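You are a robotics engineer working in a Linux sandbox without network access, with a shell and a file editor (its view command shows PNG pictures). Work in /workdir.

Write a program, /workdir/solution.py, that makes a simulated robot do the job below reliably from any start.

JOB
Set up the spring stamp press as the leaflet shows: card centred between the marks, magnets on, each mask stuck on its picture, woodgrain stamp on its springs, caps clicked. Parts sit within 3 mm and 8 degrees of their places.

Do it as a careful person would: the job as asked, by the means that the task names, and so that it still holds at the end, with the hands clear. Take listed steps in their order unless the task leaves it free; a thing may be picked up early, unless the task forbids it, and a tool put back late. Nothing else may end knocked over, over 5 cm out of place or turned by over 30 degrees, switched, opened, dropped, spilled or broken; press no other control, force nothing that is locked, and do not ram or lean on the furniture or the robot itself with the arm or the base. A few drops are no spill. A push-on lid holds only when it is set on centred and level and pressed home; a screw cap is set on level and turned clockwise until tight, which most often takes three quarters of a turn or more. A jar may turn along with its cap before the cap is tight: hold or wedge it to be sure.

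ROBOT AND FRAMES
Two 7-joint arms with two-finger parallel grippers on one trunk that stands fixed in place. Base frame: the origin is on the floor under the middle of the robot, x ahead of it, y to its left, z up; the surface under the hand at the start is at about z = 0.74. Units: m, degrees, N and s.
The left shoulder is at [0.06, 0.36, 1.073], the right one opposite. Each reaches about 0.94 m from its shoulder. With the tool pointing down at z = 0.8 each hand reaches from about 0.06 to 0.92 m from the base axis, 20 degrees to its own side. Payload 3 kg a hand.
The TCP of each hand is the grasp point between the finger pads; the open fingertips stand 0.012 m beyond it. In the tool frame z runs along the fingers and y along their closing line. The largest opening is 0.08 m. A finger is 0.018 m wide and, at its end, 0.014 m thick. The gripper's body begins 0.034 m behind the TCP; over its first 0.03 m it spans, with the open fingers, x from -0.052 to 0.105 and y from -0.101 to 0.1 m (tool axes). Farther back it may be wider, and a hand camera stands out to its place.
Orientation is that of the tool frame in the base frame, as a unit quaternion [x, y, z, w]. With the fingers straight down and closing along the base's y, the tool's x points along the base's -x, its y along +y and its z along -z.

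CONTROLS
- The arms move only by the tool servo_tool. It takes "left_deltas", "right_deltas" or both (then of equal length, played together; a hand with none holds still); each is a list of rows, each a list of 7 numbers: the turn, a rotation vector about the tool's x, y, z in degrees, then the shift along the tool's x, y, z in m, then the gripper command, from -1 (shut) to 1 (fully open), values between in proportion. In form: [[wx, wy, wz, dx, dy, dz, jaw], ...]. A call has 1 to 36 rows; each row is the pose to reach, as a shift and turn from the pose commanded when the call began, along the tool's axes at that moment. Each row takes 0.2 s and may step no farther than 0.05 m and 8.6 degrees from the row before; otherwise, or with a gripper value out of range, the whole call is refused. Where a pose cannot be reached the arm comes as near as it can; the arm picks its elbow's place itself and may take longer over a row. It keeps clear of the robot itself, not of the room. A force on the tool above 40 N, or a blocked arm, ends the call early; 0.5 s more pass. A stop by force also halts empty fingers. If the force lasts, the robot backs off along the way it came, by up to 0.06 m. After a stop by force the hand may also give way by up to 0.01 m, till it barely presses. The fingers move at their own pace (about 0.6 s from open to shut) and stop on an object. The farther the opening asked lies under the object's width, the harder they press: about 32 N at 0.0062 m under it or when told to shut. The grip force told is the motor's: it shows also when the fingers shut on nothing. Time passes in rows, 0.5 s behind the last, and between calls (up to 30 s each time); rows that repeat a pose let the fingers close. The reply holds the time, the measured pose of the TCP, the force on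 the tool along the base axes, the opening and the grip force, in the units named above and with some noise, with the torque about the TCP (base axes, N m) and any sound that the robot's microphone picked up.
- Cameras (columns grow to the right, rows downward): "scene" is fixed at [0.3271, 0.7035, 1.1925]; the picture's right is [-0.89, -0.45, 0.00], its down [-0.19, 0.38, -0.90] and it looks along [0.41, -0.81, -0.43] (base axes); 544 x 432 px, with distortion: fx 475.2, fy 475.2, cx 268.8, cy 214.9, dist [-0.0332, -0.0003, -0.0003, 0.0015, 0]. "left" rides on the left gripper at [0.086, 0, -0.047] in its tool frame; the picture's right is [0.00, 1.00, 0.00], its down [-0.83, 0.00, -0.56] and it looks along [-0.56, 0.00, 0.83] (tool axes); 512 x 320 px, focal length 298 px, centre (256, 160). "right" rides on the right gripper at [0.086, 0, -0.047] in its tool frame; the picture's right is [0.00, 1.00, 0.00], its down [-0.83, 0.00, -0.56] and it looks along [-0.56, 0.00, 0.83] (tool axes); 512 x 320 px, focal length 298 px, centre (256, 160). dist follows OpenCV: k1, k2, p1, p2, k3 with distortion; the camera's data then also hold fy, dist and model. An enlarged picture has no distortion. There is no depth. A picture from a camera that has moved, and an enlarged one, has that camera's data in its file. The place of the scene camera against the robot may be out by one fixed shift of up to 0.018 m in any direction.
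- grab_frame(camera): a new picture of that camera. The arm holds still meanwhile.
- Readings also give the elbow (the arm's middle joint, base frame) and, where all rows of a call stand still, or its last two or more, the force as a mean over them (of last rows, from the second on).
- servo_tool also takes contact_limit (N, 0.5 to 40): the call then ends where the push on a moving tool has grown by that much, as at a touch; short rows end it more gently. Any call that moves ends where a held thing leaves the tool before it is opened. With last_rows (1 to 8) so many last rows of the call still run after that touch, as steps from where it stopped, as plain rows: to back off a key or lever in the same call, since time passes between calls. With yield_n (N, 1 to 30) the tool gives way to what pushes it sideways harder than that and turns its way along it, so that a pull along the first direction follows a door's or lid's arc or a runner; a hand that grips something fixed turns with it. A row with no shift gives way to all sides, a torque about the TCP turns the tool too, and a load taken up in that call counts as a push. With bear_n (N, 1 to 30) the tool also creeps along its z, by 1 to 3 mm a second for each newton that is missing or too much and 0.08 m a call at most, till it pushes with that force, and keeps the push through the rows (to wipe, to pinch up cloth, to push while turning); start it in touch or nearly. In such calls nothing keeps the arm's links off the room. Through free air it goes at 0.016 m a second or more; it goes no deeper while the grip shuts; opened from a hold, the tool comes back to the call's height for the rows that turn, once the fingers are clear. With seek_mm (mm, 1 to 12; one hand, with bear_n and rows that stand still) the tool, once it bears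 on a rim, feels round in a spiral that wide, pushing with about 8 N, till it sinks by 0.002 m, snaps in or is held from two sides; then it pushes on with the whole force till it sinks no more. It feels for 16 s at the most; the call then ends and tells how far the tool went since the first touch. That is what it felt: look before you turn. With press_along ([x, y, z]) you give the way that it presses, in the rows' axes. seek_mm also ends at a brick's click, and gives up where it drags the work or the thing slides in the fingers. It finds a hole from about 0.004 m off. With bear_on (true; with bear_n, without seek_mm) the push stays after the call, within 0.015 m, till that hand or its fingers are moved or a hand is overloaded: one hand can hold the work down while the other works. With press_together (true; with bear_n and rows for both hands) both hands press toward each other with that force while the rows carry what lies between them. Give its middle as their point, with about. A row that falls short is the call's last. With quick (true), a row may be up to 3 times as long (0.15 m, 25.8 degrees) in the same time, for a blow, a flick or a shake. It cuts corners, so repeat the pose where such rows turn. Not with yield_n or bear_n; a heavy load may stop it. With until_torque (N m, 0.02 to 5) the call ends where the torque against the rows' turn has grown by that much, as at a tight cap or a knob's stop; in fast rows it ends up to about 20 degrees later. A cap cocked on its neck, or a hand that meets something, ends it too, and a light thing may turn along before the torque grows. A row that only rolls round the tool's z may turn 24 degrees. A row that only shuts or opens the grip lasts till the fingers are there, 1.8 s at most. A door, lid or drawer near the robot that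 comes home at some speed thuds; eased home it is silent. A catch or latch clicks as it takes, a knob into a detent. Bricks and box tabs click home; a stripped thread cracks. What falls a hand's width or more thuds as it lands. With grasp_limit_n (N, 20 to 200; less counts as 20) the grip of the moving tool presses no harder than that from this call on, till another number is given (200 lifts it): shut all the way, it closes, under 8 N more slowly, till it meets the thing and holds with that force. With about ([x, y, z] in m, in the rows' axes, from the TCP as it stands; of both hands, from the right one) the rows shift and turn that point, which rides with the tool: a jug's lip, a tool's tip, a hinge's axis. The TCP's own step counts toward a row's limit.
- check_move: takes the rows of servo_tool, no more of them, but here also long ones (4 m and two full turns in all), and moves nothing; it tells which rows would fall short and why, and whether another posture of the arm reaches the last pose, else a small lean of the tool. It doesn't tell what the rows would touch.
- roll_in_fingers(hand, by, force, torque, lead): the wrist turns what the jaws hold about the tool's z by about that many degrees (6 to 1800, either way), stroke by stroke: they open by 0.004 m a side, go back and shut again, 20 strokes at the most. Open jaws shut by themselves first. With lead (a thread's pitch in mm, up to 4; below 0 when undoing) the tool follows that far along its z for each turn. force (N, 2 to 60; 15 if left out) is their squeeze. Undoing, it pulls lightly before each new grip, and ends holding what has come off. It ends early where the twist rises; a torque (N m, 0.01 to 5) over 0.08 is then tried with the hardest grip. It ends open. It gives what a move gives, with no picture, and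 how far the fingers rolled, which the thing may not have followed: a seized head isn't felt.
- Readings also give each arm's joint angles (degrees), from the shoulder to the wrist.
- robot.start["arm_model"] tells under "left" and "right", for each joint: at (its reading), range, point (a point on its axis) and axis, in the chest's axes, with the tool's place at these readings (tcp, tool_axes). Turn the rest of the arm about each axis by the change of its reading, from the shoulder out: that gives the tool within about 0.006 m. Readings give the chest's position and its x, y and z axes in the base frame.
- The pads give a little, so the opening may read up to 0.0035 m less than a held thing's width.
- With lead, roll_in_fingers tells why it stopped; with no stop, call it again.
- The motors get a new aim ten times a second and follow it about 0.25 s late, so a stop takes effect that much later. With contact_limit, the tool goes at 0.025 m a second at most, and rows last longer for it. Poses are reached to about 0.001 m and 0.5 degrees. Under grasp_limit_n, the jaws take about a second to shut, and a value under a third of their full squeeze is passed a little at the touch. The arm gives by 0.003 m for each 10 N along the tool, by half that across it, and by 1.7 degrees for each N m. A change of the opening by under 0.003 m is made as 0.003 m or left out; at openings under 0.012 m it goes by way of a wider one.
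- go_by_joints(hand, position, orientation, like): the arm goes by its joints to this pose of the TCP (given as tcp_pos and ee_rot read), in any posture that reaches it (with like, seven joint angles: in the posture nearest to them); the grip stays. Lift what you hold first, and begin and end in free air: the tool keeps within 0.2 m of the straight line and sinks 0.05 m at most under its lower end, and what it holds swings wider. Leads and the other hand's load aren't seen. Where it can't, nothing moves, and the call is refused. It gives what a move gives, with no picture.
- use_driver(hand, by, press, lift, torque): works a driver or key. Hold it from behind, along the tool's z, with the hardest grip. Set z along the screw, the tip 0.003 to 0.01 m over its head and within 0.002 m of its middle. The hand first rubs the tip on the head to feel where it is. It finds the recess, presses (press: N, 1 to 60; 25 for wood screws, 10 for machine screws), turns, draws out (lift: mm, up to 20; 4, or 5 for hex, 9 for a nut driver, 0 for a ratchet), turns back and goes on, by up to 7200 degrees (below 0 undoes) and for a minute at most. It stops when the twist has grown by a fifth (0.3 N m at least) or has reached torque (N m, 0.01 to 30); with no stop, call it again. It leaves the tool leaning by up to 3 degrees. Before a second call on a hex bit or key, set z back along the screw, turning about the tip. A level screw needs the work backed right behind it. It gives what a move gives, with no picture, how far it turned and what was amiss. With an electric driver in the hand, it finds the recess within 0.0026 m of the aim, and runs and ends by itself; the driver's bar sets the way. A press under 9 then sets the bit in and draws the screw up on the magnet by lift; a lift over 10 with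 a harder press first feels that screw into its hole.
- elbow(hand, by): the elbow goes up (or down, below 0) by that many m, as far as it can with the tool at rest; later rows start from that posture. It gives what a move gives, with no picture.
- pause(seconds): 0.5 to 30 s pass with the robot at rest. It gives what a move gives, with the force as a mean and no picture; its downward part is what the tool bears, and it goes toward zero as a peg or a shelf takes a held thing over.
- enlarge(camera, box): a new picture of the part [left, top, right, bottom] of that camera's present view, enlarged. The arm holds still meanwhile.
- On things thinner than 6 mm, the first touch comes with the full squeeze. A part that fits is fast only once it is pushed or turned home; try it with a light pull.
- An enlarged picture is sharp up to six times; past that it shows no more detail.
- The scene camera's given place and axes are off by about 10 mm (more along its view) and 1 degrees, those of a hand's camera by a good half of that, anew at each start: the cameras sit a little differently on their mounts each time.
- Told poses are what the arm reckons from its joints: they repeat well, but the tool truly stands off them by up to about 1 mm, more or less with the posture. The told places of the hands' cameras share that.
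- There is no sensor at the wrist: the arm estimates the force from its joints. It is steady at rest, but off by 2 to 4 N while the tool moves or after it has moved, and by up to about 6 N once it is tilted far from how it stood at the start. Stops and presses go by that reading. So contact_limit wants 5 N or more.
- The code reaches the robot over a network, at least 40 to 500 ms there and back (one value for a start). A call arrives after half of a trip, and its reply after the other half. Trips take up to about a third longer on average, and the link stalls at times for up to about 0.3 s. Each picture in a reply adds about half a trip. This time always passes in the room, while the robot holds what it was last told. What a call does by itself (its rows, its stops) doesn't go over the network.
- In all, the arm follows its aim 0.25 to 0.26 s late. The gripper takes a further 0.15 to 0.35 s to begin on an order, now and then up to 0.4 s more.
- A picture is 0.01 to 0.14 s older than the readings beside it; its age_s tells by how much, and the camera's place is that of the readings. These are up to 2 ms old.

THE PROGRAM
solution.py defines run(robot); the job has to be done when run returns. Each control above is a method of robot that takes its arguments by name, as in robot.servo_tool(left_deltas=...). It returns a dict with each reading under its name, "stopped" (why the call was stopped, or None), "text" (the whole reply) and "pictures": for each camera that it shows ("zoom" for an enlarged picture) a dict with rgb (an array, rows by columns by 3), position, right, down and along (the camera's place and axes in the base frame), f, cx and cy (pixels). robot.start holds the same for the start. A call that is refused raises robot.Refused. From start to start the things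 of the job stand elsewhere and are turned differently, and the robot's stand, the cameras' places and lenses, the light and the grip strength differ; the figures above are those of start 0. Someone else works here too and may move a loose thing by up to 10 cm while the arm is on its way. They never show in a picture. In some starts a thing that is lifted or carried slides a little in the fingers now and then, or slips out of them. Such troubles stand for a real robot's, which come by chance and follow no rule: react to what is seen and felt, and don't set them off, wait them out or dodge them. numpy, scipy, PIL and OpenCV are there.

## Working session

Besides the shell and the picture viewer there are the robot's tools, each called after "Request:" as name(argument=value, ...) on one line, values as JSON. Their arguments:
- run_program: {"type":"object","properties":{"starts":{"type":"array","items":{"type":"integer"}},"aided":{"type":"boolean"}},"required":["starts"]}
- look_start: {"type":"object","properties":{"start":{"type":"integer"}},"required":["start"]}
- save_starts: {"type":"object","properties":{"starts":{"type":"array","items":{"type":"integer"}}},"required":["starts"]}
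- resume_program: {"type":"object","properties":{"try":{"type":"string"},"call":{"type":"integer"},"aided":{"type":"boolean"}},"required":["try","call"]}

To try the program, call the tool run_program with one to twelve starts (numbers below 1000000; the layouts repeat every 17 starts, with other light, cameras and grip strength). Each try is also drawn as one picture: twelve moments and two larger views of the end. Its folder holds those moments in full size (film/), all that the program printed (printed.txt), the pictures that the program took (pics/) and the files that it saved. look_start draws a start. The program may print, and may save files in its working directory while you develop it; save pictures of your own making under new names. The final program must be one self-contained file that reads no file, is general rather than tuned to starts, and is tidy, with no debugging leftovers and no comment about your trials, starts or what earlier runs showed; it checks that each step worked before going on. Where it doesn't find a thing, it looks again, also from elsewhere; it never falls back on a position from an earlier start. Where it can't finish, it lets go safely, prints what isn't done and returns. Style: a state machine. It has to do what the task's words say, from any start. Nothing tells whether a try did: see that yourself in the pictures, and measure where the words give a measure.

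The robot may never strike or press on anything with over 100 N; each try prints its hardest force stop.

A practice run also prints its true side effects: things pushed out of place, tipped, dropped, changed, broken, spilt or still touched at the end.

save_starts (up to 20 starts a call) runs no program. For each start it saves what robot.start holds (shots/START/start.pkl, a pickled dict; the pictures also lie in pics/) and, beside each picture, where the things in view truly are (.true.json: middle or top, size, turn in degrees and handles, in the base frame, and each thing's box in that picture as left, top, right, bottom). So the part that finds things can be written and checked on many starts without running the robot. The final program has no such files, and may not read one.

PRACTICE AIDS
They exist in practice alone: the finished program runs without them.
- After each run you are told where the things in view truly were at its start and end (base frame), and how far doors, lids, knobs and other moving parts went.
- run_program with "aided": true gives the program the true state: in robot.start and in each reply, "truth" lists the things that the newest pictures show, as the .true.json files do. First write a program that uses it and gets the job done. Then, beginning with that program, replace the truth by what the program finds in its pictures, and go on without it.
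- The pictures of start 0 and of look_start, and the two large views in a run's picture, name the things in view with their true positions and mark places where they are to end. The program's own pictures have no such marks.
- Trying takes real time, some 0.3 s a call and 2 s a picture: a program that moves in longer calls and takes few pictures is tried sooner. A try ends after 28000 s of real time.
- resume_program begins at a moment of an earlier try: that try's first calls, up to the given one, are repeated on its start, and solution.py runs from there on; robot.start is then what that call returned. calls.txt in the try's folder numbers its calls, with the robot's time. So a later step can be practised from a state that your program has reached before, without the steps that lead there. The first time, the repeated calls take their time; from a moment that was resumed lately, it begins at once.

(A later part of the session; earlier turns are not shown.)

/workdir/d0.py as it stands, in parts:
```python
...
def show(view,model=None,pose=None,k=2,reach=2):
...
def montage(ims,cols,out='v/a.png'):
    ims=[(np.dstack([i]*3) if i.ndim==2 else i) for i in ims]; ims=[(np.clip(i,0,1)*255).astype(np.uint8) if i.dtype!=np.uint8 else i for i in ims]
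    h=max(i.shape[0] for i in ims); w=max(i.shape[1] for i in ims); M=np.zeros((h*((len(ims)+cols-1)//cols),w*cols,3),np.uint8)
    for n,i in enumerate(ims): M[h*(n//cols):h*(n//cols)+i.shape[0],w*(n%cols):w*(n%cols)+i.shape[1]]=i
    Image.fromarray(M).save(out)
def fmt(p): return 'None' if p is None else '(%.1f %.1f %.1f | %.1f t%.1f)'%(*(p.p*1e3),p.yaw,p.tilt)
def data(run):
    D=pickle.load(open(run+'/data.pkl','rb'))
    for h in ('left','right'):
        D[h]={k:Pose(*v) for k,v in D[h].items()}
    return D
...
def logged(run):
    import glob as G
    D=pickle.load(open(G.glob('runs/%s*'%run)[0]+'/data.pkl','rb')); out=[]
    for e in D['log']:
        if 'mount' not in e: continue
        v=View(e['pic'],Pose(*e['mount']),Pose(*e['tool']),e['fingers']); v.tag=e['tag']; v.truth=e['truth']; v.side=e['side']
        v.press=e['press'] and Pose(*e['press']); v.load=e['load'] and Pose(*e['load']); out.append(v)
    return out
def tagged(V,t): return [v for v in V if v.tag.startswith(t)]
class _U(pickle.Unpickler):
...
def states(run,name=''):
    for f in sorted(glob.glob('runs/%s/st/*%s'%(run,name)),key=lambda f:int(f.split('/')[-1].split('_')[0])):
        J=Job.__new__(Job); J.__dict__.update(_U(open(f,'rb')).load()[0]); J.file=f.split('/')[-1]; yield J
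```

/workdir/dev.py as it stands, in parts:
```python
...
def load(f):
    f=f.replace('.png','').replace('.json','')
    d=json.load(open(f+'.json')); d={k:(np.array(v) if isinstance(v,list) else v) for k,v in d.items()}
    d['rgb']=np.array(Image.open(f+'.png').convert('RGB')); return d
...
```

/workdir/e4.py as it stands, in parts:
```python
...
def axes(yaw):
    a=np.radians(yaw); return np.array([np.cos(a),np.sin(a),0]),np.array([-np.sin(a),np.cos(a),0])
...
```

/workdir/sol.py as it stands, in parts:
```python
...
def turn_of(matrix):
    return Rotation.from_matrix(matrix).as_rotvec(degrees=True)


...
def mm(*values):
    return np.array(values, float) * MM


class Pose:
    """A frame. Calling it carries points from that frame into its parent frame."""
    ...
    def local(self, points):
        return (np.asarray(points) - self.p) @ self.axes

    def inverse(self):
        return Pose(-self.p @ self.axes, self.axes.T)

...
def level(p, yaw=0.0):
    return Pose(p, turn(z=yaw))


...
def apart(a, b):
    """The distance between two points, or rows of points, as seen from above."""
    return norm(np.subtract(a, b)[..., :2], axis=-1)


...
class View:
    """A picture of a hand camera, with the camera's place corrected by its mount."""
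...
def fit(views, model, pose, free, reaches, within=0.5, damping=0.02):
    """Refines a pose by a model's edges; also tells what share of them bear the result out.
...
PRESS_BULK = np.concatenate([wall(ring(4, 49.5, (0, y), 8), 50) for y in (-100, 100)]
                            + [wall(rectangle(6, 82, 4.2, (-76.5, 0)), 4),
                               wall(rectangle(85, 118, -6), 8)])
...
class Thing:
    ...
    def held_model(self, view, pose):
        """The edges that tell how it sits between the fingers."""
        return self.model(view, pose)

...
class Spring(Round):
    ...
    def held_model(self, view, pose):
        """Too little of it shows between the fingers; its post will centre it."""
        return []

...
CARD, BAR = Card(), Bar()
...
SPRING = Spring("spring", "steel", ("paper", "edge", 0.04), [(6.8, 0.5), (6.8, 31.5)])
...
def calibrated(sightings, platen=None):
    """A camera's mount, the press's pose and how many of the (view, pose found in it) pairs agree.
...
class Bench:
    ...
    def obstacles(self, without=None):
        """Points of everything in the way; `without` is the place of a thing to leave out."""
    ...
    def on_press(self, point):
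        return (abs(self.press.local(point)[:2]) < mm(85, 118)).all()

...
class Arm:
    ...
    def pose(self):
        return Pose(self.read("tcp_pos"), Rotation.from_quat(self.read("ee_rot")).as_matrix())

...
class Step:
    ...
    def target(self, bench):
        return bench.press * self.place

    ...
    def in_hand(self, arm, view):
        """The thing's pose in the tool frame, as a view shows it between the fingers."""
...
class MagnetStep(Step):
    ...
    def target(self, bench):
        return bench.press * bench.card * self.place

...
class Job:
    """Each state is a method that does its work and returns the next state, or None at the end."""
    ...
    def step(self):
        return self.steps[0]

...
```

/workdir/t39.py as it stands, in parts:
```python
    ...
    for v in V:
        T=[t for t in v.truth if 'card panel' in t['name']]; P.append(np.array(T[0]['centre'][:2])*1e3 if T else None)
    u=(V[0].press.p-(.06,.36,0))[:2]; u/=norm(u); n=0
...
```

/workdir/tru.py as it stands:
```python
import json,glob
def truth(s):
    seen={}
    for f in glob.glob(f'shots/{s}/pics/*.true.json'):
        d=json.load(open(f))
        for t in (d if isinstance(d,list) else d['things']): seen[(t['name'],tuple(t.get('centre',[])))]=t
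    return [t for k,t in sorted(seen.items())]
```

```bash
cd /workdir && cat > t41.py <<'EOF'
from d0 import *
import sys
for run in sorted(glob.glob('runs/044_*'))+sorted(glob.glob('runs/043_*'))[:5]:
    D=pickle.load(open(run+'/data.pkl','rb')); V=[]
    for e in D['log']:
        if 'mount' in e and e['tag'].startswith('calibrate'):
            v=View(e['pic'],Pose(),Pose(*e['tool']),e['fingers']); v.side=e['side']; v.truth=e['truth']; V.append(v)
    J=next(states(run[5:],'find'))
    for side in ('left','right'):
        a=J.arms[side]; P=J.bench.press; W=[v for v in V if v.side==side]
        t=[t for v in W for t in (v.truth or []) if 'stamp press' in t['name']]
        P=level((*t[0]['centre'][:2],a.platen),t[0]['yaw']) if t else P
        S=[]
        for v in W:
            v.pose=v.told*a.mount
            p,s=fit([v],bare_press_model,P,'xyzXYZ',(4,2,1.5))
            S.append((v,v.told*v.pose.inverse()*p))
        m,p,n=calibrated(S,a.platen)
        o=''
        for v in W:
            q,s=fit([v],bare_press_model,P,'xyzZ',(4,2,1.5))
            o+=' [%.0f: %.1f %.1f %.1f]'%(norm(v.pose.p-P.p)*1e3,*(q.p-P.p)*1e3) if v in (W[0],W[1],W[-2],W[-1]) else ''
        d=a.mount.inverse()*m
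        print(run[5:],side[0],n,len(S),(d.p*1e3).round(1),turn_of(d.axes).round(2),o)
EOF
python3 t41.py 2>&1 | cut -c1-400
```

```text
044_start1 l 11 11 [-0.4 -0.3  0. ] [-0.07  0.09 -0.22]  [358: -0.6 0.3 0.2] [245: -0.6 0.1 0.4] [438: -1.2 0.6 0.7] [141: -0.5 0.0 -0.2]
044_start1 r 11 11 [ 0.4 -0.2  0.1] [-0.03 -0.09  0.16]  [351: 0.3 -0.9 0.5] [247: 0.3 -0.9 -0.3] [438: -0.4 -1.4 0.9] [175: 0.4 -0.7 0.1]
044_start10 l 11 11 [-0.3  0.1  0. ] [0.02 0.07 0.13]  [369: 0.3 1.1 -0.2] [249: -0.0 1.1 0.2] [438: 1.1 0.3 -1.2] [166: 0.2 1.1 -0.2]
044_start10 r 11 11 [-0.   0.3 -0.1] [ 0.07  0.01 -0.06]  [377: -1.5 0.3 -0.1] [249: -1.1 0.4 -0.3] [438: -1.2 0.3 0.0] [160: -1.1 0.3 -0.4]
044_start11 l 11 11 [ 0.2  0.3 -0.2] [ 0.07 -0.04  0.18]  [360: 1.2 0.0 -0.1] [246: 1.3 0.2 0.1] [437: 1.4 0.1 -0.2] [140: 1.1 0.2 0.2]
044_start11 r 11 11 [-0.1 -0.1  0.1] [-0.02  0.02 -0.  ]  [370: -0.2 0.4 0.6] [253: 0.3 0.3 -0.4] [437: 0.3 0.4 -0.3] [167: 0.0 0.4 -0.0]
044_start13 l 11 11 [-0.2  0.3 -0.2] [-0.    0.04  0.71]  [377: -1.3 1.9 0.2] [247: -2.2 1.7 1.4] [439: -0.5 1.1 -1.5] [177: -1.9 2.0 0.2]
044_start13 r 11 11 [-0.  -0.   0.1] [-0.    0.    0.04]  [439: -1.0 0.1 0.4] [252: -0.2 0.1 -0.7] [438: -0.8 0.1 0.2] [173: -0.4 0.4 -0.2]
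044_start4 l 11 11 [ 0.2  0.1 -0. ] [ 0.02 -0.04  0.16]  [369: 0.3 -0.4 -0.3] [249: 0.2 -0.3 0.1] [438: 0.7 -0.5 -0.2] [140: 0.1 -0.2 0.5]
044_start4 r 11 11 [ 0.4  0.  -0.1] [ 0.01 -0.09  0.15]  [333: -0.7 -0.5 0.0] [251: -0.4 -0.4 -0.3] [438: -0.8 -0.4 0.1] [166: -0.3 -0.3 -0.3]
044_start6 l 11 11 [-0.3 -0.1  0.1] [-0.03  0.06 -0.09]  [375: -0.7 0.1 -0.0] [251: -0.9 0.0 -0.1] [438: -1.1 0.0 -0.0] [157: -0.9 0.1 0.2]
044_start6 r 11 11 [ 0.3 -0.3  0.1] [-0.05 -0.06  0.04]  [308: -0.8 -0.5 0.6] [251: -0.4 -0.5 -0.5] [438: -0.7 -0.4 -0.2] [127: -0.5 -0.4 -0.2]
044_start8 l 11 11 [-0.5  0.1 -0. ] [0.02 0.1  0.16]  [358: 0.3 0.5 0.1] [247: 0.4 0.3 0.5] [438: 0.9 -0.1 -0.6] [157: 0.3 0.5 0.1]
044_start8 r 11 11 [-0.  -0.1  0. ] [-0.01  0.   -0.  ]  [425: -0.3 0.8 0.3] [248: -0.1 1.0 -0.0] [437: -0.2 0.8 0.2] [161: 0.4 1.1 -0.3]
043_start0 l 11 11 [ 0.1  0.  -0. ] [ 0.   -0.02  0.04]  [372: -0.8 0.0 0.1] [250: -0.8 -0.1 -0.1] [438: -0.3 -0.3 -0.6] [174: -0.9 -0.1 0.1]
043_start0 r 11 11 [-0.  0.  0.] [ 0.02  0.01 -0.04]  [392: -0.9 -0.2 -0.1] [253: -1.0 -0.1 -0.0] [438: -1.1 -0.2 -0.1] [172: -0.7 -0.3 -0.3]
043_start12 l 11 11 [-0.2  0.2  0. ] [0.02 0.05 0.12]  [367: -0.2 -0.2 -0.1] [249: -0.2 -0.1 0.0] [438: 0.5 -0.6 -0.7] [166: -0.3 -0.0 0.0]
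043_start12 r 11 11 [ 0.1 -0.2  0.2] [ 0.   -0.04  0.24]  [368: -0.7 -0.7 -0.2] [248: -0.9 -0.6 0.2] [438: -0.7 -0.3 -0.5] [132: -1.0 -0.4 -0.5]
043_start15 l 11 11 [-0.1 -0.2  0.1] [-0.05  0.01 -0.14]  [378: 0.1 0.4 -0.2] [251: -0.1 0.5 -0.2] [438: 0.2 0.4 -0.5] [177: -0.1 0.7 0.2]
043_start15 r 11 11 [-0.   0.   0.1] [0.01 0.01 0.01]  [389: -1.0 1.3 0.0] [254: -1.0 1.3 -0.0] [438: -0.9 1.2 -0.1] [176: -0.6 1.2 -0.3]
043_start16 l 11 11 [ 0.  -0.   0.1] [ 0.   -0.01 -0.04]  [372: -0.8 -0.2 -0.0] [254: -0.6 -0.1 0.1] [437: -1.0 -0.2 0.2] [168: -0.9 -0.3 0.0]
043_start16 r 11 11 [-0.1 -0.  -0. ] [-0.    0.02 -0.03]  [378: -1.4 0.4 -0.1] [248: -1.3 0.3 -0.1] [439: -1.6 0.3 0.1] [163: -1.3 0.4 -0.0]
043_start2 l 11 11 [ 0.4  0.2 -0.1] [ 0.06 -0.09 -0.15]  [369: -0.3 -1.1 0.1] [254: 0.2 -1.1 -0.5] [438: 0.1 -1.0 -0.5] [167: 0.3 -0.7 0.1]
043_start2 r 11 11 [-0.2 -0.2  0. ] [-0.03  0.04  0.03]  [385: -0.7 -0.8 0.1] [246: -0.5 -0.8 -0.2] [438: -0.5 -0.7 -0.2] [133: -0.5 -0.7 -0.1]
```

```bash
cd /workdir && cat > t42.py <<'EOF'
from d0 import *
import sys,copy
R=[]
for run in sorted(glob.glob('runs/044_*'))+sorted(glob.glob('runs/042_*'))+sorted(glob.glob('runs/043_*')):
    D=pickle.load(open(run+'/data.pkl','rb')); V=[]
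    for e in D['log']:
        if 'mount' in e and e['side']=='left' and (e['tag'].startswith('calibrate') or e['tag'].startswith('carry') and 'mask' in e['tag']):
            v=View(e['pic'],Pose(),Pose(*e['tool']),e['fingers']); v.tag=e['tag']; v.truth=e['truth']; v.load=e['load'] and Pose(*e['load']); v.press=e['press'] and Pose(*e['press']); V.append(v)
    JS=[J for J in states(run[5:],'seat') if 'mask' in J.step.name]
    if not JS: continue
    a=JS[0].arms['left']; W=[v for v in V if v.tag.startswith('calib')][-11:]; C=[v for v in V if v.tag.startswith('carry')]
    t=[t for v in W for t in (v.truth or []) if 'stamp press' in t['name']]
    if not t: continue
    P=level((*t[-1]['centre'][:2],a.platen),t[-1]['yaw']); S=[]
    for v in W:
        v.pose=v.told*a.mount
        p,s=fit([v],bare_press_model,P,'xyzXYZ',(4,2,1.5)); S.append((v,v.told*v.pose.inverse()*p))
    m1,_,_=calibrated(S,a.platen)
    for J in JS:
        v=min(C,key=lambda v:norm(v.tool.p-J.arm.pose.p))
        if norm(v.tool.p-J.arm.pose.p)>1e-3 or J.step.layover: continue
        R.append((run[5:],J,v,a.mount,m1))
out=[]
for run,J,v,m0,m1 in R:
    T={k:[t for t in v.truth if k in t['name']] for k in (J.step.name,'card panel','stamp press')}
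    if not all(T.values()): continue
    out.append(dict(run=run,file=J.file,pic=[e for e in [v]][0],m0=(m0.p,m0.axes),m1=(m1.p,m1.axes)))
    v.features={'colour':v.rgb}
pickle.dump(out,open('carry.pkl','wb')); print(len(out))
EOF
python3 t42.py 2>&1 | tail -3
cat > t43.py <<'EOF'
from d0 import *
import d0
E={}
for r in pickle.load(open('carry.pkl','rb')):
    J=Job.__new__(Job); J.__dict__.update(d0._U(open('runs/%s/st/%s'%(r['run'],r['file']),'rb')).load()[0]); v=r['pic']; arm=J.arm; b=J.bench; st=J.step
    T={k:[level(t['centre'],t['yaw']) for t in v.truth if k in t['name']][0] for k in (st.name,'card panel','stamp press')}
    true=(T[st.name].p-T['stamp press'].p)[:2]; o=''
    fwd=arm.pose.axes@(-1,0,0); fwd[2]=0; fwd/=norm(fwd); F=np.array([fwd[:2],[-fwd[1],fwd[0]]])
    for name,m,pz,mz in (('old',r['m0'],0,1),('new',r['m1'],0,1),('pz',r['m1'],1,1),('mfix',r['m1'],0,0)):
        v.pose=v.told*Pose(*m); arm.load=st.thing,v.load
        if mz: held=st.in_hand(arm,v)
        else:
            model=lambda view,tool:[(v.load(o_),*rest) for o_,*rest in st.thing.held_model(view,tool*v.load)]
            tool,_=fit([v],model,arm.pose,"xyZ",(3,2,1.5),0.7,np.array([3,3,.7])/3); held=arm.pose.inverse()*tool*v.load
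        p,s=fit([v],b.press_model,v.press,'xyzZ' if pz else 'xyZ',(4,2,1.5),.7,damping=np.array([1,1,.3,1]) if pz else 1)
        e=F@(((arm.pose*held)(mm(0,0,8))-p.p)[:2]-true)*1e3; E.setdefault(name,[]).append(e)
        o+=' %s %4.1f %4.1f'%(name,*e)+(' dz%4.1f'%((p.p[2]-v.press.p[2])*1e3) if pz else '')+(' hz%4.1f'%((v.load.inverse()*held).p[2]*1e3) if name=='new' else '')
    print(r['run'][2:].replace('_start','_'),st.name[:5],o)
for k,e in E.items(): print(k,np.median(e,0).round(2),np.median(abs(e-np.median(e,0)),0).round(2)*1.48,np.sort(norm(e,axis=1))[-5:].round(1))
EOF
python3 t43.py
```

```text
60
4_1 beech  old  1.1  0.3 new  1.4  0.4 hz-0.3 pz  1.1  0.1 dz-0.5 mfix  1.0  0.6
4_1 birch  old -0.8  0.4 new -0.6  0.3 hz 1.4 pz -1.3  0.4 dz-0.7 mfix  1.2  0.2
4_1 maple  old  0.2  0.4 new  0.1  0.4 hz 0.6 pz -0.2  0.7 dz-0.7 mfix  0.5  0.3
4_1 small  old -0.9  0.0 new -0.4 -0.0 hz 0.0 pz -1.2 -0.1 dz-0.9 mfix -0.4 -0.0
4_1 large  old -0.7 -0.8 new -0.4 -0.7 hz 0.0 pz -0.5 -0.6 dz-0.6 mfix  0.3  0.8
4_10 beech  old  1.8  0.3 new  1.6  0.3 hz 0.6 pz  1.1 -0.2 dz-0.8 mfix  2.5  0.3
4_10 birch  old  2.4 -0.0 new  2.2  0.2 hz 0.0 pz  1.6  0.3 dz-0.9 mfix  2.2  0.1
4_10 birch  old  1.4 -0.8 new  1.3 -0.6 hz 0.0 pz  0.6 -0.6 dz-1.0 mfix  1.0 -0.4
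4_10 maple  old  1.6  0.9 new  1.5  0.8 hz 0.2 pz  0.9  0.9 dz-0.7 mfix  1.6  0.9
4_10 small  old  0.7  0.3 new  0.4  0.6 hz 0.0 pz -0.6  0.4 dz-1.2 mfix  0.4  0.6
4_13 beech  old  3.6 -0.1 new  2.6 -0.8 hz 2.0 pz  2.6 -0.8 dz 0.0 mfix  5.0 -0.2
4_13 beech  old  3.0  0.3 new  2.2 -0.3 hz-1.6 pz  2.1 -0.3 dz-0.1 mfix  0.8 -0.6
4_13 beech  old  2.4 -0.1 new  1.6 -0.8 hz 1.2 pz  1.5 -0.8 dz-0.0 mfix  2.7 -0.4
4_4 beech  old  0.5  0.1 new  0.3  0.1 hz-3.2 pz  0.2  0.0 dz-0.1 mfix -2.7 -0.6
4_4 birch  old -0.6  0.6 new -0.7  0.4 hz-0.7 pz -0.9  0.4 dz-0.4 mfix -1.4 -0.0
4_4 maple  old -0.4  0.5 new -0.6  0.3 hz-0.6 pz -0.8  0.3 dz-0.3 mfix -1.4  0.3
4_4 small  old  0.7  0.5 new  0.4  0.4 hz-4.0 pz -0.1  0.5 dz-0.5 mfix -4.3 -0.2
4_4 large  old -2.4  0.7 new -2.7  0.6 hz 6.9 pz -2.9  0.6 dz-0.2 mfix  0.6  1.6
4_4 large  old -0.6  0.1 new -1.0  0.0 hz 0.4 pz -1.0  0.0 dz-0.1 mfix -0.8 -0.1
4_6 beech  old  1.6 -0.4 new  1.8 -0.3 hz 0.1 pz  1.6 -0.4 dz-0.3 mfix  2.0 -0.2
4_6 birch  old -0.2  0.4 new -0.6  0.3 hz 1.3 pz -1.4  0.4 dz-0.6 mfix  1.1 -0.0
4_6 maple  old  1.4  0.1 new  1.6  0.2 hz-0.6 pz  1.1  0.1 dz-0.6 mfix  0.9  0.3
4_6 small  old  1.6 -0.6 new  1.6 -0.5 hz 0.0 pz  1.0 -0.6 dz-0.7 mfix  1.5 -0.2
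4_6 large  old -0.9  1.6 new -0.7  1.6 hz-0.2 pz -1.2  1.6 dz-0.5 mfix -1.0  1.3
4_8 beech  old  1.4 -0.6 new  1.2 -0.6 hz 1.0 pz  1.2 -0.5 dz 0.0 mfix  2.3 -0.5
4_8 birch  old  1.1  0.1 new  1.0  0.1 hz 1.2 pz  0.8  0.1 dz-0.3 mfix  2.7 -0.1
4_8 maple  old  1.0  0.5 new  0.8  0.4 hz 0.5 pz  0.7  0.4 dz-0.1 mfix  1.4  0.4
4_8 small  old  0.5 -0.1 new  0.2  0.3 hz 0.0 pz  0.1  0.3 dz-0.1 mfix  0.2  0.3
4_8 large  old  0.4  1.4 new  0.2  1.7 hz 0.0 pz  0.2  1.7 dz 0.0 mfix -0.2  0.6
2_10 beech  old  1.6  1.0 new  1.4  0.9 hz 0.7 pz  0.8  0.4 dz-0.8 mfix  2.2  1.0
2_10 birch  old  1.7  0.2 new  1.7  0.4 hz 0.0 pz  0.7  0.7 dz-1.4 mfix  1.2  0.0
2_10 maple  old  1.1  0.7 new  1.0  0.7 hz 0.1 pz  0.3  0.8 dz-0.8 mfix  1.1  0.6
2_11 beech  old  1.2 -0.1 new  1.1 -0.1 hz-0.5 pz  1.0 -0.2 dz-0.2 mfix  0.8 -0.1
2_11 birch  old  1.7 -0.8 new  1.4 -0.7 hz 0.0 pz  1.5 -0.7 dz 0.0 mfix  2.2 -0.0
2_11 maple  old  0.3  0.0 new -0.1 -0.0 hz-0.6 pz -0.4  0.0 dz-0.3 mfix -1.2 -0.5
2_13 beech  old  3.2 -0.5 new  2.8 -1.0 hz-5.1 pz  2.7 -1.0 dz-0.1 mfix -2.2 -1.5
2_13 beech  old  0.9  0.2 new  0.8 -0.2 hz 0.0 pz  0.5 -0.3 dz-0.9 mfix  0.8 -0.2
2_13 birch  old  1.7 -1.3 new  1.8 -0.7 hz 0.0 pz  0.7 -0.4 dz-1.3 mfix  2.4 -0.4
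2_14 beech  old  1.6 -0.6 new  1.5 -0.7 hz 0.8 pz  1.2 -0.8 dz-0.4 mfix  2.4 -0.4
2_14 birch  old  0.8 -0.4 new  0.7 -0.4 hz 0.0 pz -0.1 -0.3 dz-0.7 mfix  1.7 -0.2
2_14 maple  old -0.5  0.2 new -0.6  0.1 hz-0.8 pz -0.9  0.2 dz-0.4 mfix -1.6  0.2
2_4 beech  old  0.2  0.0 new  0.4  0.1 hz 0.3 pz  0.1 -0.1 dz-0.3 mfix  0.9 -0.2
2_4 birch  old -0.1 -0.2 new  0.2 -0.2 hz-0.6 pz -0.3 -0.3 dz-0.5 mfix -0.8 -0.4
2_4 maple  old  0.6 -0.1 new  0.8 -0.2 hz-0.8 pz  0.2 -0.1 dz-0.7 mfix -0.2 -0.2
2_4 small  old  1.3  0.6 new  1.5  0.4 hz-0.4 pz  0.7  0.6 dz-0.9 mfix  1.0  0.5
2_6 beech  old  0.2 -0.7 new  0.5 -0.6 hz 0.4 pz  0.2 -0.8 dz-0.4 mfix  0.9 -0.4
2_6 birch  old  2.7  0.7 new  2.8  0.7 hz 0.0 pz  1.7  0.8 dz-0.8 mfix  3.0  0.5
2_6 maple  old  1.5 -0.4 new  1.8 -0.1 hz-0.7 pz  1.1 -0.1 dz-0.9 mfix  0.9 -0.1
2_6 small  old  1.5 -0.2 new  1.5 -0.3 hz 0.0 pz  0.9 -0.2 dz-0.5 mfix  0.8 -0.4
2_7 beech  old  1.3  0.1 new  1.5  0.3 hz 0.2 pz  1.2  0.1 dz-0.4 mfix  1.8  0.4
2_7 birch  old  0.1 -0.1 new  0.4  0.0 hz 0.0 pz -0.2  0.1 dz-0.4 mfix  1.3  0.4
2_7 maple  old  0.3  0.3 new  0.6  0.3 hz-0.6 pz  0.3  0.3 dz-0.3 mfix -0.2  0.2
3_0 beech  old  1.9  0.2 new  1.8  0.2 hz 0.5 pz  1.4 -0.1 dz-0.4 mfix  2.5  0.2
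3_12 beech  old  1.2  0.5 new  1.0  0.5 hz 0.6 pz  0.7  0.2 dz-0.5 mfix  1.7  0.4
3_15 beech  old  0.5 -0.0 new  0.7  0.1 hz-0.1 pz  0.4 -0.2 dz-0.4 mfix  0.8  0.0
3_16 beech  old  0.5  0.4 new  0.5  0.5 hz 0.5 pz  0.1  0.2 dz-0.6 mfix  1.1  0.5
3_2 beech  old -0.2  1.5 new -0.1  1.3 hz 0.0 pz -0.7  1.0 dz-0.7 mfix -0.1  0.5
3_3 beech  old  0.7 -0.4 new  0.9 -0.3 hz 0.9 pz  0.4 -0.6 dz-0.5 mfix  1.7 -0.4
3_5 beech  old  0.7  0.7 new  0.5  0.7 hz 0.9 pz  0.3  0.4 dz-0.4 mfix  1.6  0.8
3_9 beech  old  3.0  0.7 new  3.1  0.7 hz-6.3 pz  2.6  0.4 dz-0.5 mfix -1.7 -0.1
old [0.94 0.13] [0.9916 0.5328] [2.8 3.  3.  3.3 3.6]
new [0.87 0.17] [1.0064 0.5032] [2.7 2.7 2.9 3.  3.2]
pz [0.45 0.07] [0.9324 0.5328] [2.1 2.6 2.7 2.9 3. ]
mfix [0.96 0.01] [1.184  0.5476] [2.7 2.8 3.1 4.3 5. ]
```

```bash
cd /workdir && cat > t44.py <<'EOF'
from d0 import *
import d0
ims=[]
for r in pickle.load(open('carry.pkl','rb')):
    J=Job.__new__(Job); J.__dict__.update(d0._U(open('runs/%s/st/%s'%(r['run'],r['file']),'rb')).load()[0]); v=r['pic']; arm=J.arm; st=J.step
    if (r['run'],st.name[:5]) in (('044_start4','large'),('044_start4','small'),('043_start9','beech'),('044_start13','beech')) and len(ims)<6:
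        v.pose=v.told*Pose(*r['m1']); ims.append(show(v,st.thing.model,arm.pose*arm.load[1],k=3)[:420,370:1170]); print(r['run'],r['file'],st.name)
montage(ims,2)
EOF
python3 t44.py; cat t35.py
```

```text
044_start13 217_seat beech mask
044_start13 243_seat beech mask
044_start13 270_seat beech mask
044_start4 258_seat small acorn mask
044_start4 295_seat large acorn mask
044_start4 327_seat large acorn mask
from d0 import *
import sys
def why(a,tool,pts,op):
    if a.strain(tool)==np.inf: return 'reach' if a.stretch(tool)>LONGEST_STRETCH else 'spin'
    g=np.min([a.room(tool.shifted(UP*l*MM),pts,op) for l in (0,20,45)],0); k=g.argmin()
    return '%s%.0f'%((['b1','b2','box','wrist','brk','cam']+['f']*6+['tab','wall'])[k],g[k]*1e3)
for run,name in (('042_start4','beech'),('042_start4','birch'),('042_start11','beech'),('042_start11','small')):
    J=next(J for J in states(run,'pick') if J.step.name.startswith(name)); a,s,b=J.arm,J.step,J.bench; pts=b.obstacles(without=s.found.p)
    print(run,name,fmt(s.found),fmt(s.target(b)))
    for g in s.grips:
        t=round(np.degrees(np.arcsin(-(np.hypot(*g.pose.axes[:2,2])*np.sign(g.pose.axes[2,0])))))
        if t in(-20,0,15): print('  w%.0f yaw%.0f t%d: %s|%s'%(g.width*1e3,heading(-g.pose.axes[:,0]),t,why(a,s.found*g.pose,pts,g.wide),why(a,s.target(b)*g.pose,pts,g.loose)),end='')
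    print()
```

View /workdir/v/a.png

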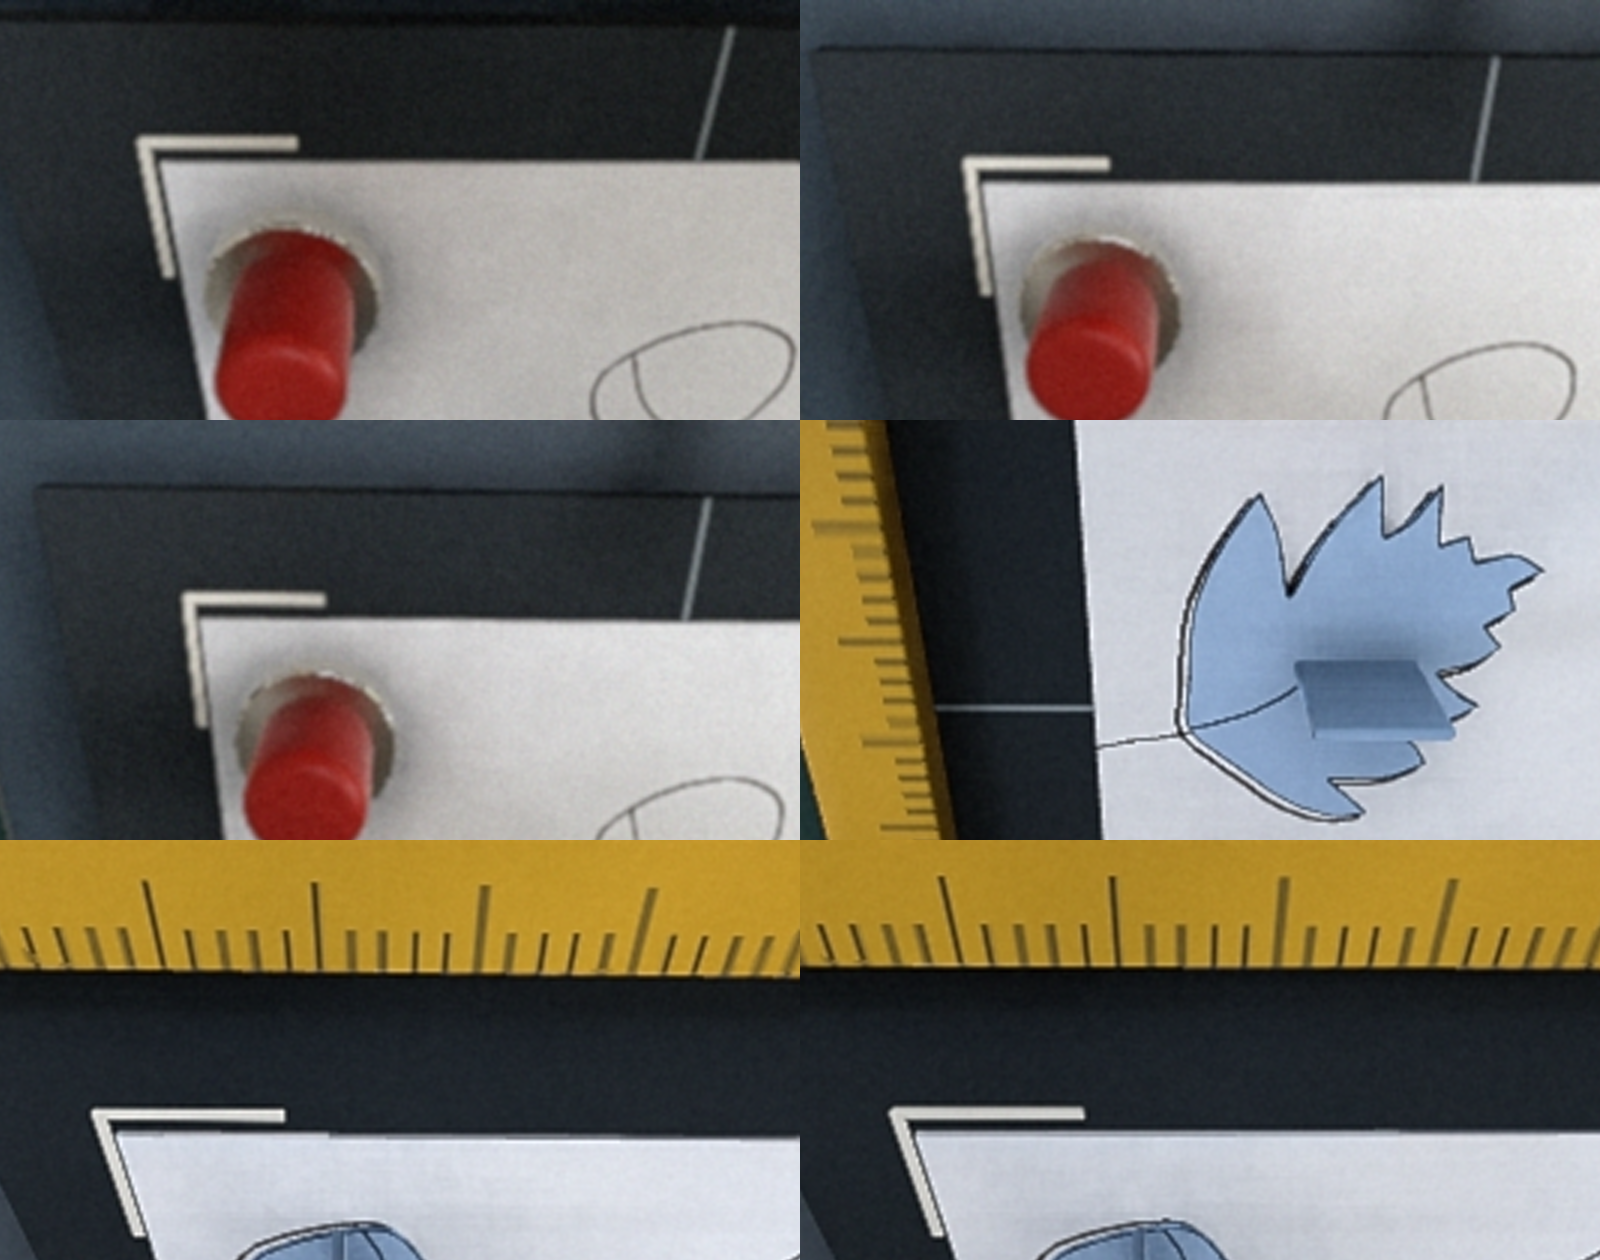

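```bash
cd /workdir && sed -i 's/\[:420,370:1170\]/[600:,468:1068]/; s/montage(ims,2)/montage(ims,3)/' t44.py && python3 t44.py >/dev/null; sed -i "s/for run,name in (.*):/for run,name in [a.split(':') for a in sys.argv[1:]]:/; s/if t in(-20,0,15)/if t in(-30,-15,0,10,20)/" t35.py; python3 t35.py 044_start11:beech 044_start10:large 044_start4:large
```

```text
044_start11 beech (820.1 139.3 747.6 | -76.6 t0.0) (673.7 -83.9 757.2 | -88.1 t0.0)
  w12 yaw90 t-30: reach|reach  w12 yaw90 t-15: reach|reach  w12 yaw90 t0: f15|f0  w12 yaw90 t10: f14|f0  w12 yaw90 t20: tab11|f0  w12 yaw-90 t-30: f13|f0  w12 yaw-90 t-15: f14|f0  w12 yaw-90 t0: f15|f0  w12 yaw-90 t10: reach|f0  w12 yaw-90 t20: reach|reach  w2 yaw-0 t-30: reach|reach  w2 yaw-0 t-15: reach|f0  w2 yaw-0 t0: b26|f0  w2 yaw-0 t10: b115|b10  w2 yaw-0 t20: cam10|b10  w2 yaw180 t-30: spin|spin  w2 yaw180 t-15: spin|spin  w2 yaw180 t0: spin|spin  w2 yaw180 t10: reach|spin  w2 yaw180 t20: reach|reach
044_start10 large (769.8 284.4 747.7 | -103.3 t0.0) (624.5 44.4 757.3 | -88.9 t0.0)
  w12 yaw90 t-30: reach|f4  w12 yaw90 t-15: b11|f4  w12 yaw90 t0: b10|f5  w12 yaw90 t10: b10|f4  w12 yaw90 t20: b10|f4  w12 yaw-90 t-30: b10|box0  w12 yaw-90 t-15: b10|box0  w12 yaw-90 t0: b10|f5  w12 yaw-90 t10: b10|f4  w12 yaw-90 t20: b15|f4  w2 yaw-0 t-30: tab13|b15  w2 yaw-0 t-15: cam20|b12  w2 yaw-0 t0: cam0|b11  w2 yaw-0 t10: cam0|b13  w2 yaw-0 t20: cam0|b16  w2 yaw180 t-30: box0|spin  w2 yaw180 t-15: box8|spin  w2 yaw180 t0: box24|spin  w2 yaw180 t10: tab30|spin  w2 yaw180 t20: tab16|spin
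044_start4 large (667.4 195.0 748.1 | 79.4 t0.0) (571.4 -73.0 757.7 | -85.5 t0.0)
  w12 yaw90 t-30: b10|f4  w12 yaw90 t-15: b10|f4  w12 yaw90 t0: b10|f5  w12 yaw90 t10: b10|f4  w12 yaw90 t20: b10|f4  w12 yaw-90 t-30: b14|box0  w12 yaw-90 t-15: b10|box0  w12 yaw-90 t0: b10|f5  w12 yaw-90 t10: b10|f4  w12 yaw-90 t20: b10|f4  w2 yaw-0 t-30: box0|b15  w2 yaw-0 t-15: box4|b12  w2 yaw-0 t0: box21|b11  w2 yaw-0 t10: tab30|b13  w2 yaw-0 t20: tab14|b16  w2 yaw180 t-30: tab13|spin  w2 yaw180 t-15: cam15|spin  w2 yaw180 t0: brk0|spin  w2 yaw180 t10: brk0|spin  w2 yaw180 t20: brk0|spin
```

View /workdir/v/a.png

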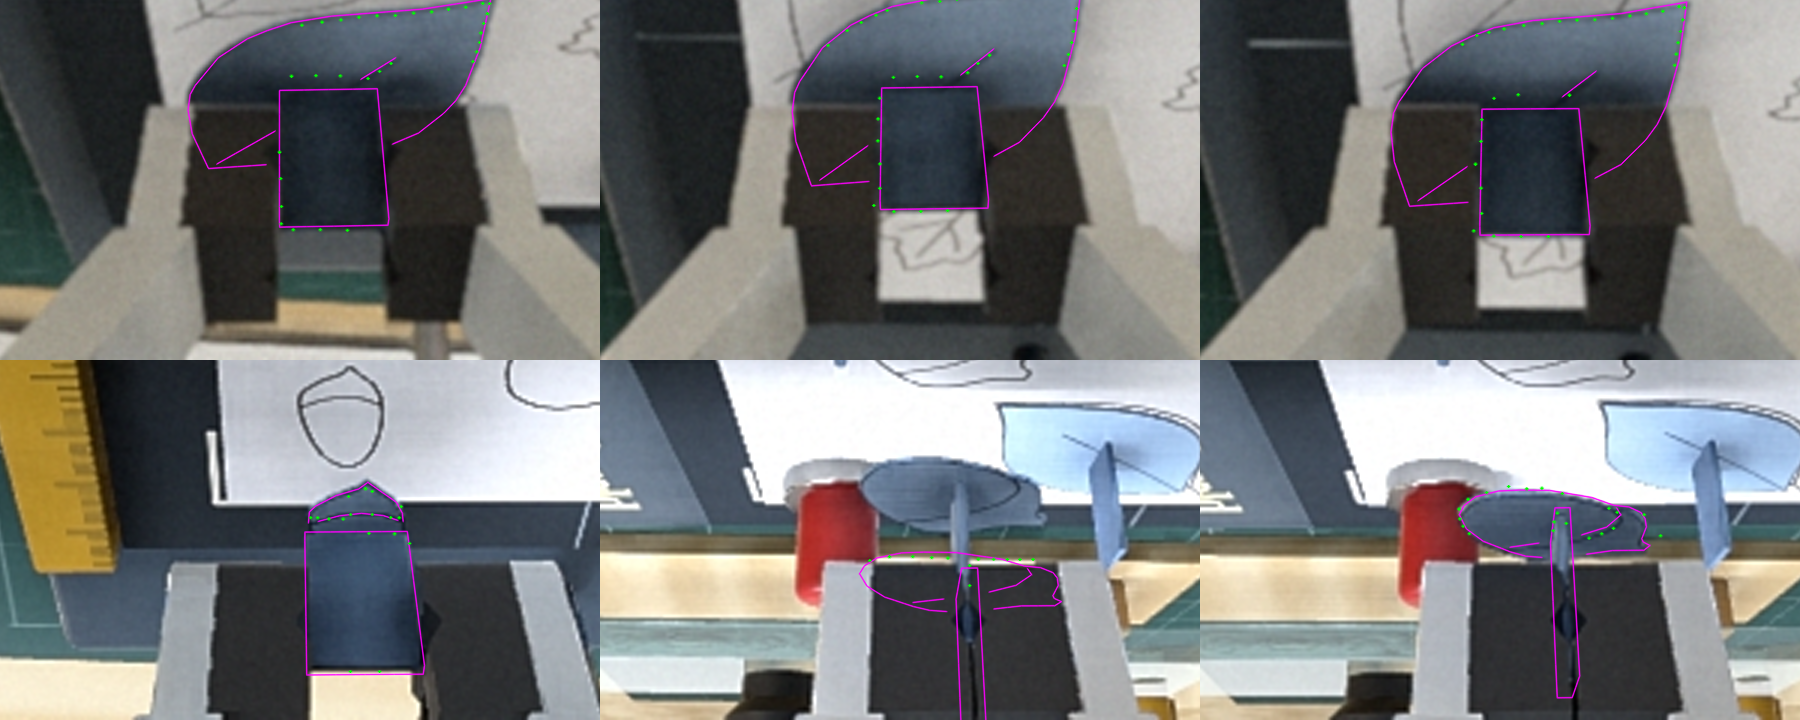

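```bash
cd /workdir && cat > t45.py <<'EOF'
from d0 import *
for J in states('044_start11','pick'):
    b=J.bench
    print(J.file,J.step.name,{t.name:[fmt(b.press.inverse()*p) for p in ps if b.on_press(p.p)] for t,ps in b.seen.items() if any(b.on_press(p.p) for p in ps)}, [ (b.press.local(p)*1e3).round() for p in b.clutter if b.on_press(p)][:8], len(b.bumps))
V=logged('044_start11'); v=tagged(V,'find:near spring')
V=logged('044_start4'); W=tagged(V,'find:near spring'); print(len(W))
J=[J for J in states('044_start4','pick') if 'near spring' in J.step.name][0]
print(fmt(J.step.found),{t.name:[fmt(p) for p in ps] for t,ps in J.bench.seen.items()})
P=tagged(V,'pick:near spring')
montage([show(W[0],k=1),show(W[1],SPRING.model,J.step.found,k=1),show(P[0],SPRING.model,J.step.found,k=1)],3)
EOF
python3 t45.py
```

```text
56_pick card {} [] 0
90_pick far magnet {} [] 0
110_pick near magnet {} [] 0
134_pick beech mask {} [] 0
144_pick beech mask {} [] 0
154_pick beech mask {} [] 0
13
(748.0 -337.8 724.7 | 0.0 t0.0) {'spring': ['(748.0 -337.8 724.7 | 0.0 t0.0)'], 'stamp bar': ['(546.3 -239.6 760.8 | 91.2 t0.2)'], 'cap': ['(687.3 -359.3 747.5 | 0.0 t0.0)', '(707.7 -409.0 747.5 | 0.0 t0.0)']}
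```

View /workdir/v/a.png

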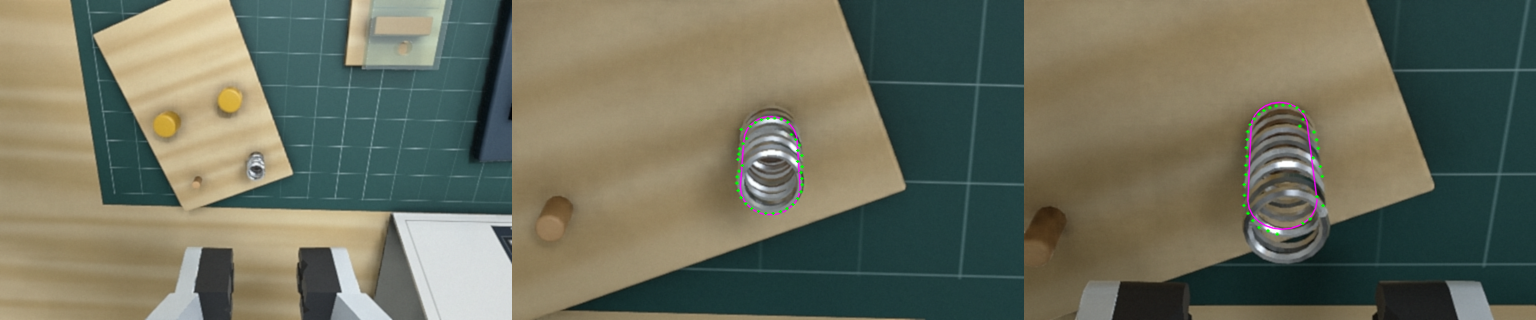

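```bash
cd /workdir && cat > t45.py <<'EOF'
from d0 import *
for J in list(states('044_start11','pick'))[2:4]:
    b=J.bench; t=J.step.target(b)
    print(J.file,{t.name:[fmt(b.press.inverse()*p) for p in ps] for t,ps in b.seen.items()},{s.name:fmt(p) for s,p in b.seated.items()})
    P=b.obstacles(); print((b.press.local(P[apart(P,t.p)<.03])*1e3).round()[:6])
V=tagged(logged('044_start11'),'find:beech')
montage([show(V[0],k=1),show(V[1],k=1)],2)
EOF
python3 t45.py
```

```text
110_pick {'magnet': ['(260.4 7.2 -10.6 | 89.0 t0.0)'], 'spring': ['(284.1 114.5 -8.0 | 89.0 t0.0)', '(185.4 451.7 -1.3 | 134.0 t90.0)'], 'stamp bar': ['(150.3 17.8 0.6 | 99.3 t6.2)'], 'cap': ['(323.8 74.5 -8.0 | 89.0 t0.0)', '(257.3 69.0 -8.0 | 89.0 t0.0)'], 'beech mask': ['(-193.1 131.7 -7.3 | 89.0 t0.0)', '(-143.3 137.3 -7.3 | 89.0 t0.0)'], 'birch mask': ['(-193.1 131.7 -7.3 | 89.0 t0.0)', '(-143.3 137.3 -7.3 | 89.0 t0.0)'], 'maple mask': ['(-193.1 131.7 -7.3 | 89.0 t0.0)', '(-143.3 137.3 -7.3 | 89.0 t0.0)'], 'small acorn mask': ['(-135.3 127.6 -7.3 | 89.0 t0.0)', '(-220.8 79.2 -7.3 | 89.0 t0.0)', '(-193.1 131.7 -7.3 | 89.0 t0.0)'], 'large acorn mask': ['(-193.1 131.7 -7.3 | 89.0 t0.0)', '(-135.3 127.6 -7.3 | 89.0 t0.0)']} {'far magnet': '(-42.8 55.4 1.0 | 0.6 t0.0)'}
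[[ 46. -25.  13.]
 [ 42. -25.  13.]
 [ 46. -25.   9.]
 [ 42. -26.   9.]
 [ 50. -25.   5.]
 [ 46. -25.   5.]]
134_pick {'spring': ['(284.2 112.7 -8.7 | 88.7 t0.0)', '(187.0 450.3 -2.0 | 133.7 t90.0)'], 'stamp bar': ['(150.0 16.5 -0.1 | 99.1 t6.2)'], 'cap': ['(323.7 72.5 -8.7 | 88.7 t0.0)', '(257.2 67.3 -8.7 | 88.7 t0.0)'], 'beech mask': ['(-190.9 138.5 -8.0 | 12.1 t0.0)', '(-144.1 138.9 -8.0 | 88.7 t0.0)', '(-217.3 83.7 -8.0 | 88.7 t0.0)', '(-242.8 135.6 -8.0 | 88.7 t0.0)'], 'birch mask': ['(-144.1 138.9 -8.0 | 88.7 t0.0)', '(-217.3 83.7 -8.0 | 88.7 t0.0)', '(-242.8 135.6 -8.0 | 88.7 t0.0)'], 'maple mask': ['(-144.1 138.9 -8.0 | 88.7 t0.0)'], 'small acorn mask': ['(-156.2 84.0 -8.0 | 88.7 t0.0)', '(-242.8 135.6 -8.0 | 88.7 t0.0)', '(-217.3 83.7 -8.0 | 88.7 t0.0)'], 'large acorn mask': ['(-217.3 83.7 -8.0 | 88.7 t0.0)', '(-242.8 135.6 -8.0 | 88.7 t0.0)', '(-144.1 138.9 -8.0 | 88.7 t0.0)']} {'far magnet': '(-42.8 55.4 1.0 | 0.6 t0.0)', 'near magnet': '(42.4 -53.7 1.0 | 0.6 t0.0)'}
[[ 53. -24.  12.]
 [ 49. -25.  12.]
 [ 45. -25.  13.]
 [ 41. -26.  13.]
 [ 41. -22.  12.]
 [ 40. -18.  12.]]
```

```bash
cd /workdir && cat > t45.py <<'EOF'
from d0 import *
J=list(states('044_start11','pick'))[3]
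b=J.bench; t=J.step.target(b)
print(len(b.clutter),(apart(b.clutter,t.p)<.03).sum(), (apart(b.press(PRESS_BULK),t.p)<.03).sum(),[(k.name,(apart(p(k.bulk),t.p)<.03).sum()) for k,ps in b.seen.items() for p in ps if (apart(p(k.bulk),t.p)<.03).any()])
print([fmt(p) for p in b.seen[BAR]], [p.axes[:,2] for p in b.seen[BAR]])
V=logged('044_start11'); W=[v for v in V if v.side=='right' and v.tag.startswith('find')]
montage([show(v,BAR.model,b.seen[BAR][0],k=1) for v in W[:4]],2)
EOF
python3 t45.py
```

```text
6755 0 0 [('stamp bar', np.int64(43))]
['(705.7 -204.3 755.5 | 10.4 t6.2)'] [array([0.1085, 0.0024, 0.9941])]
```

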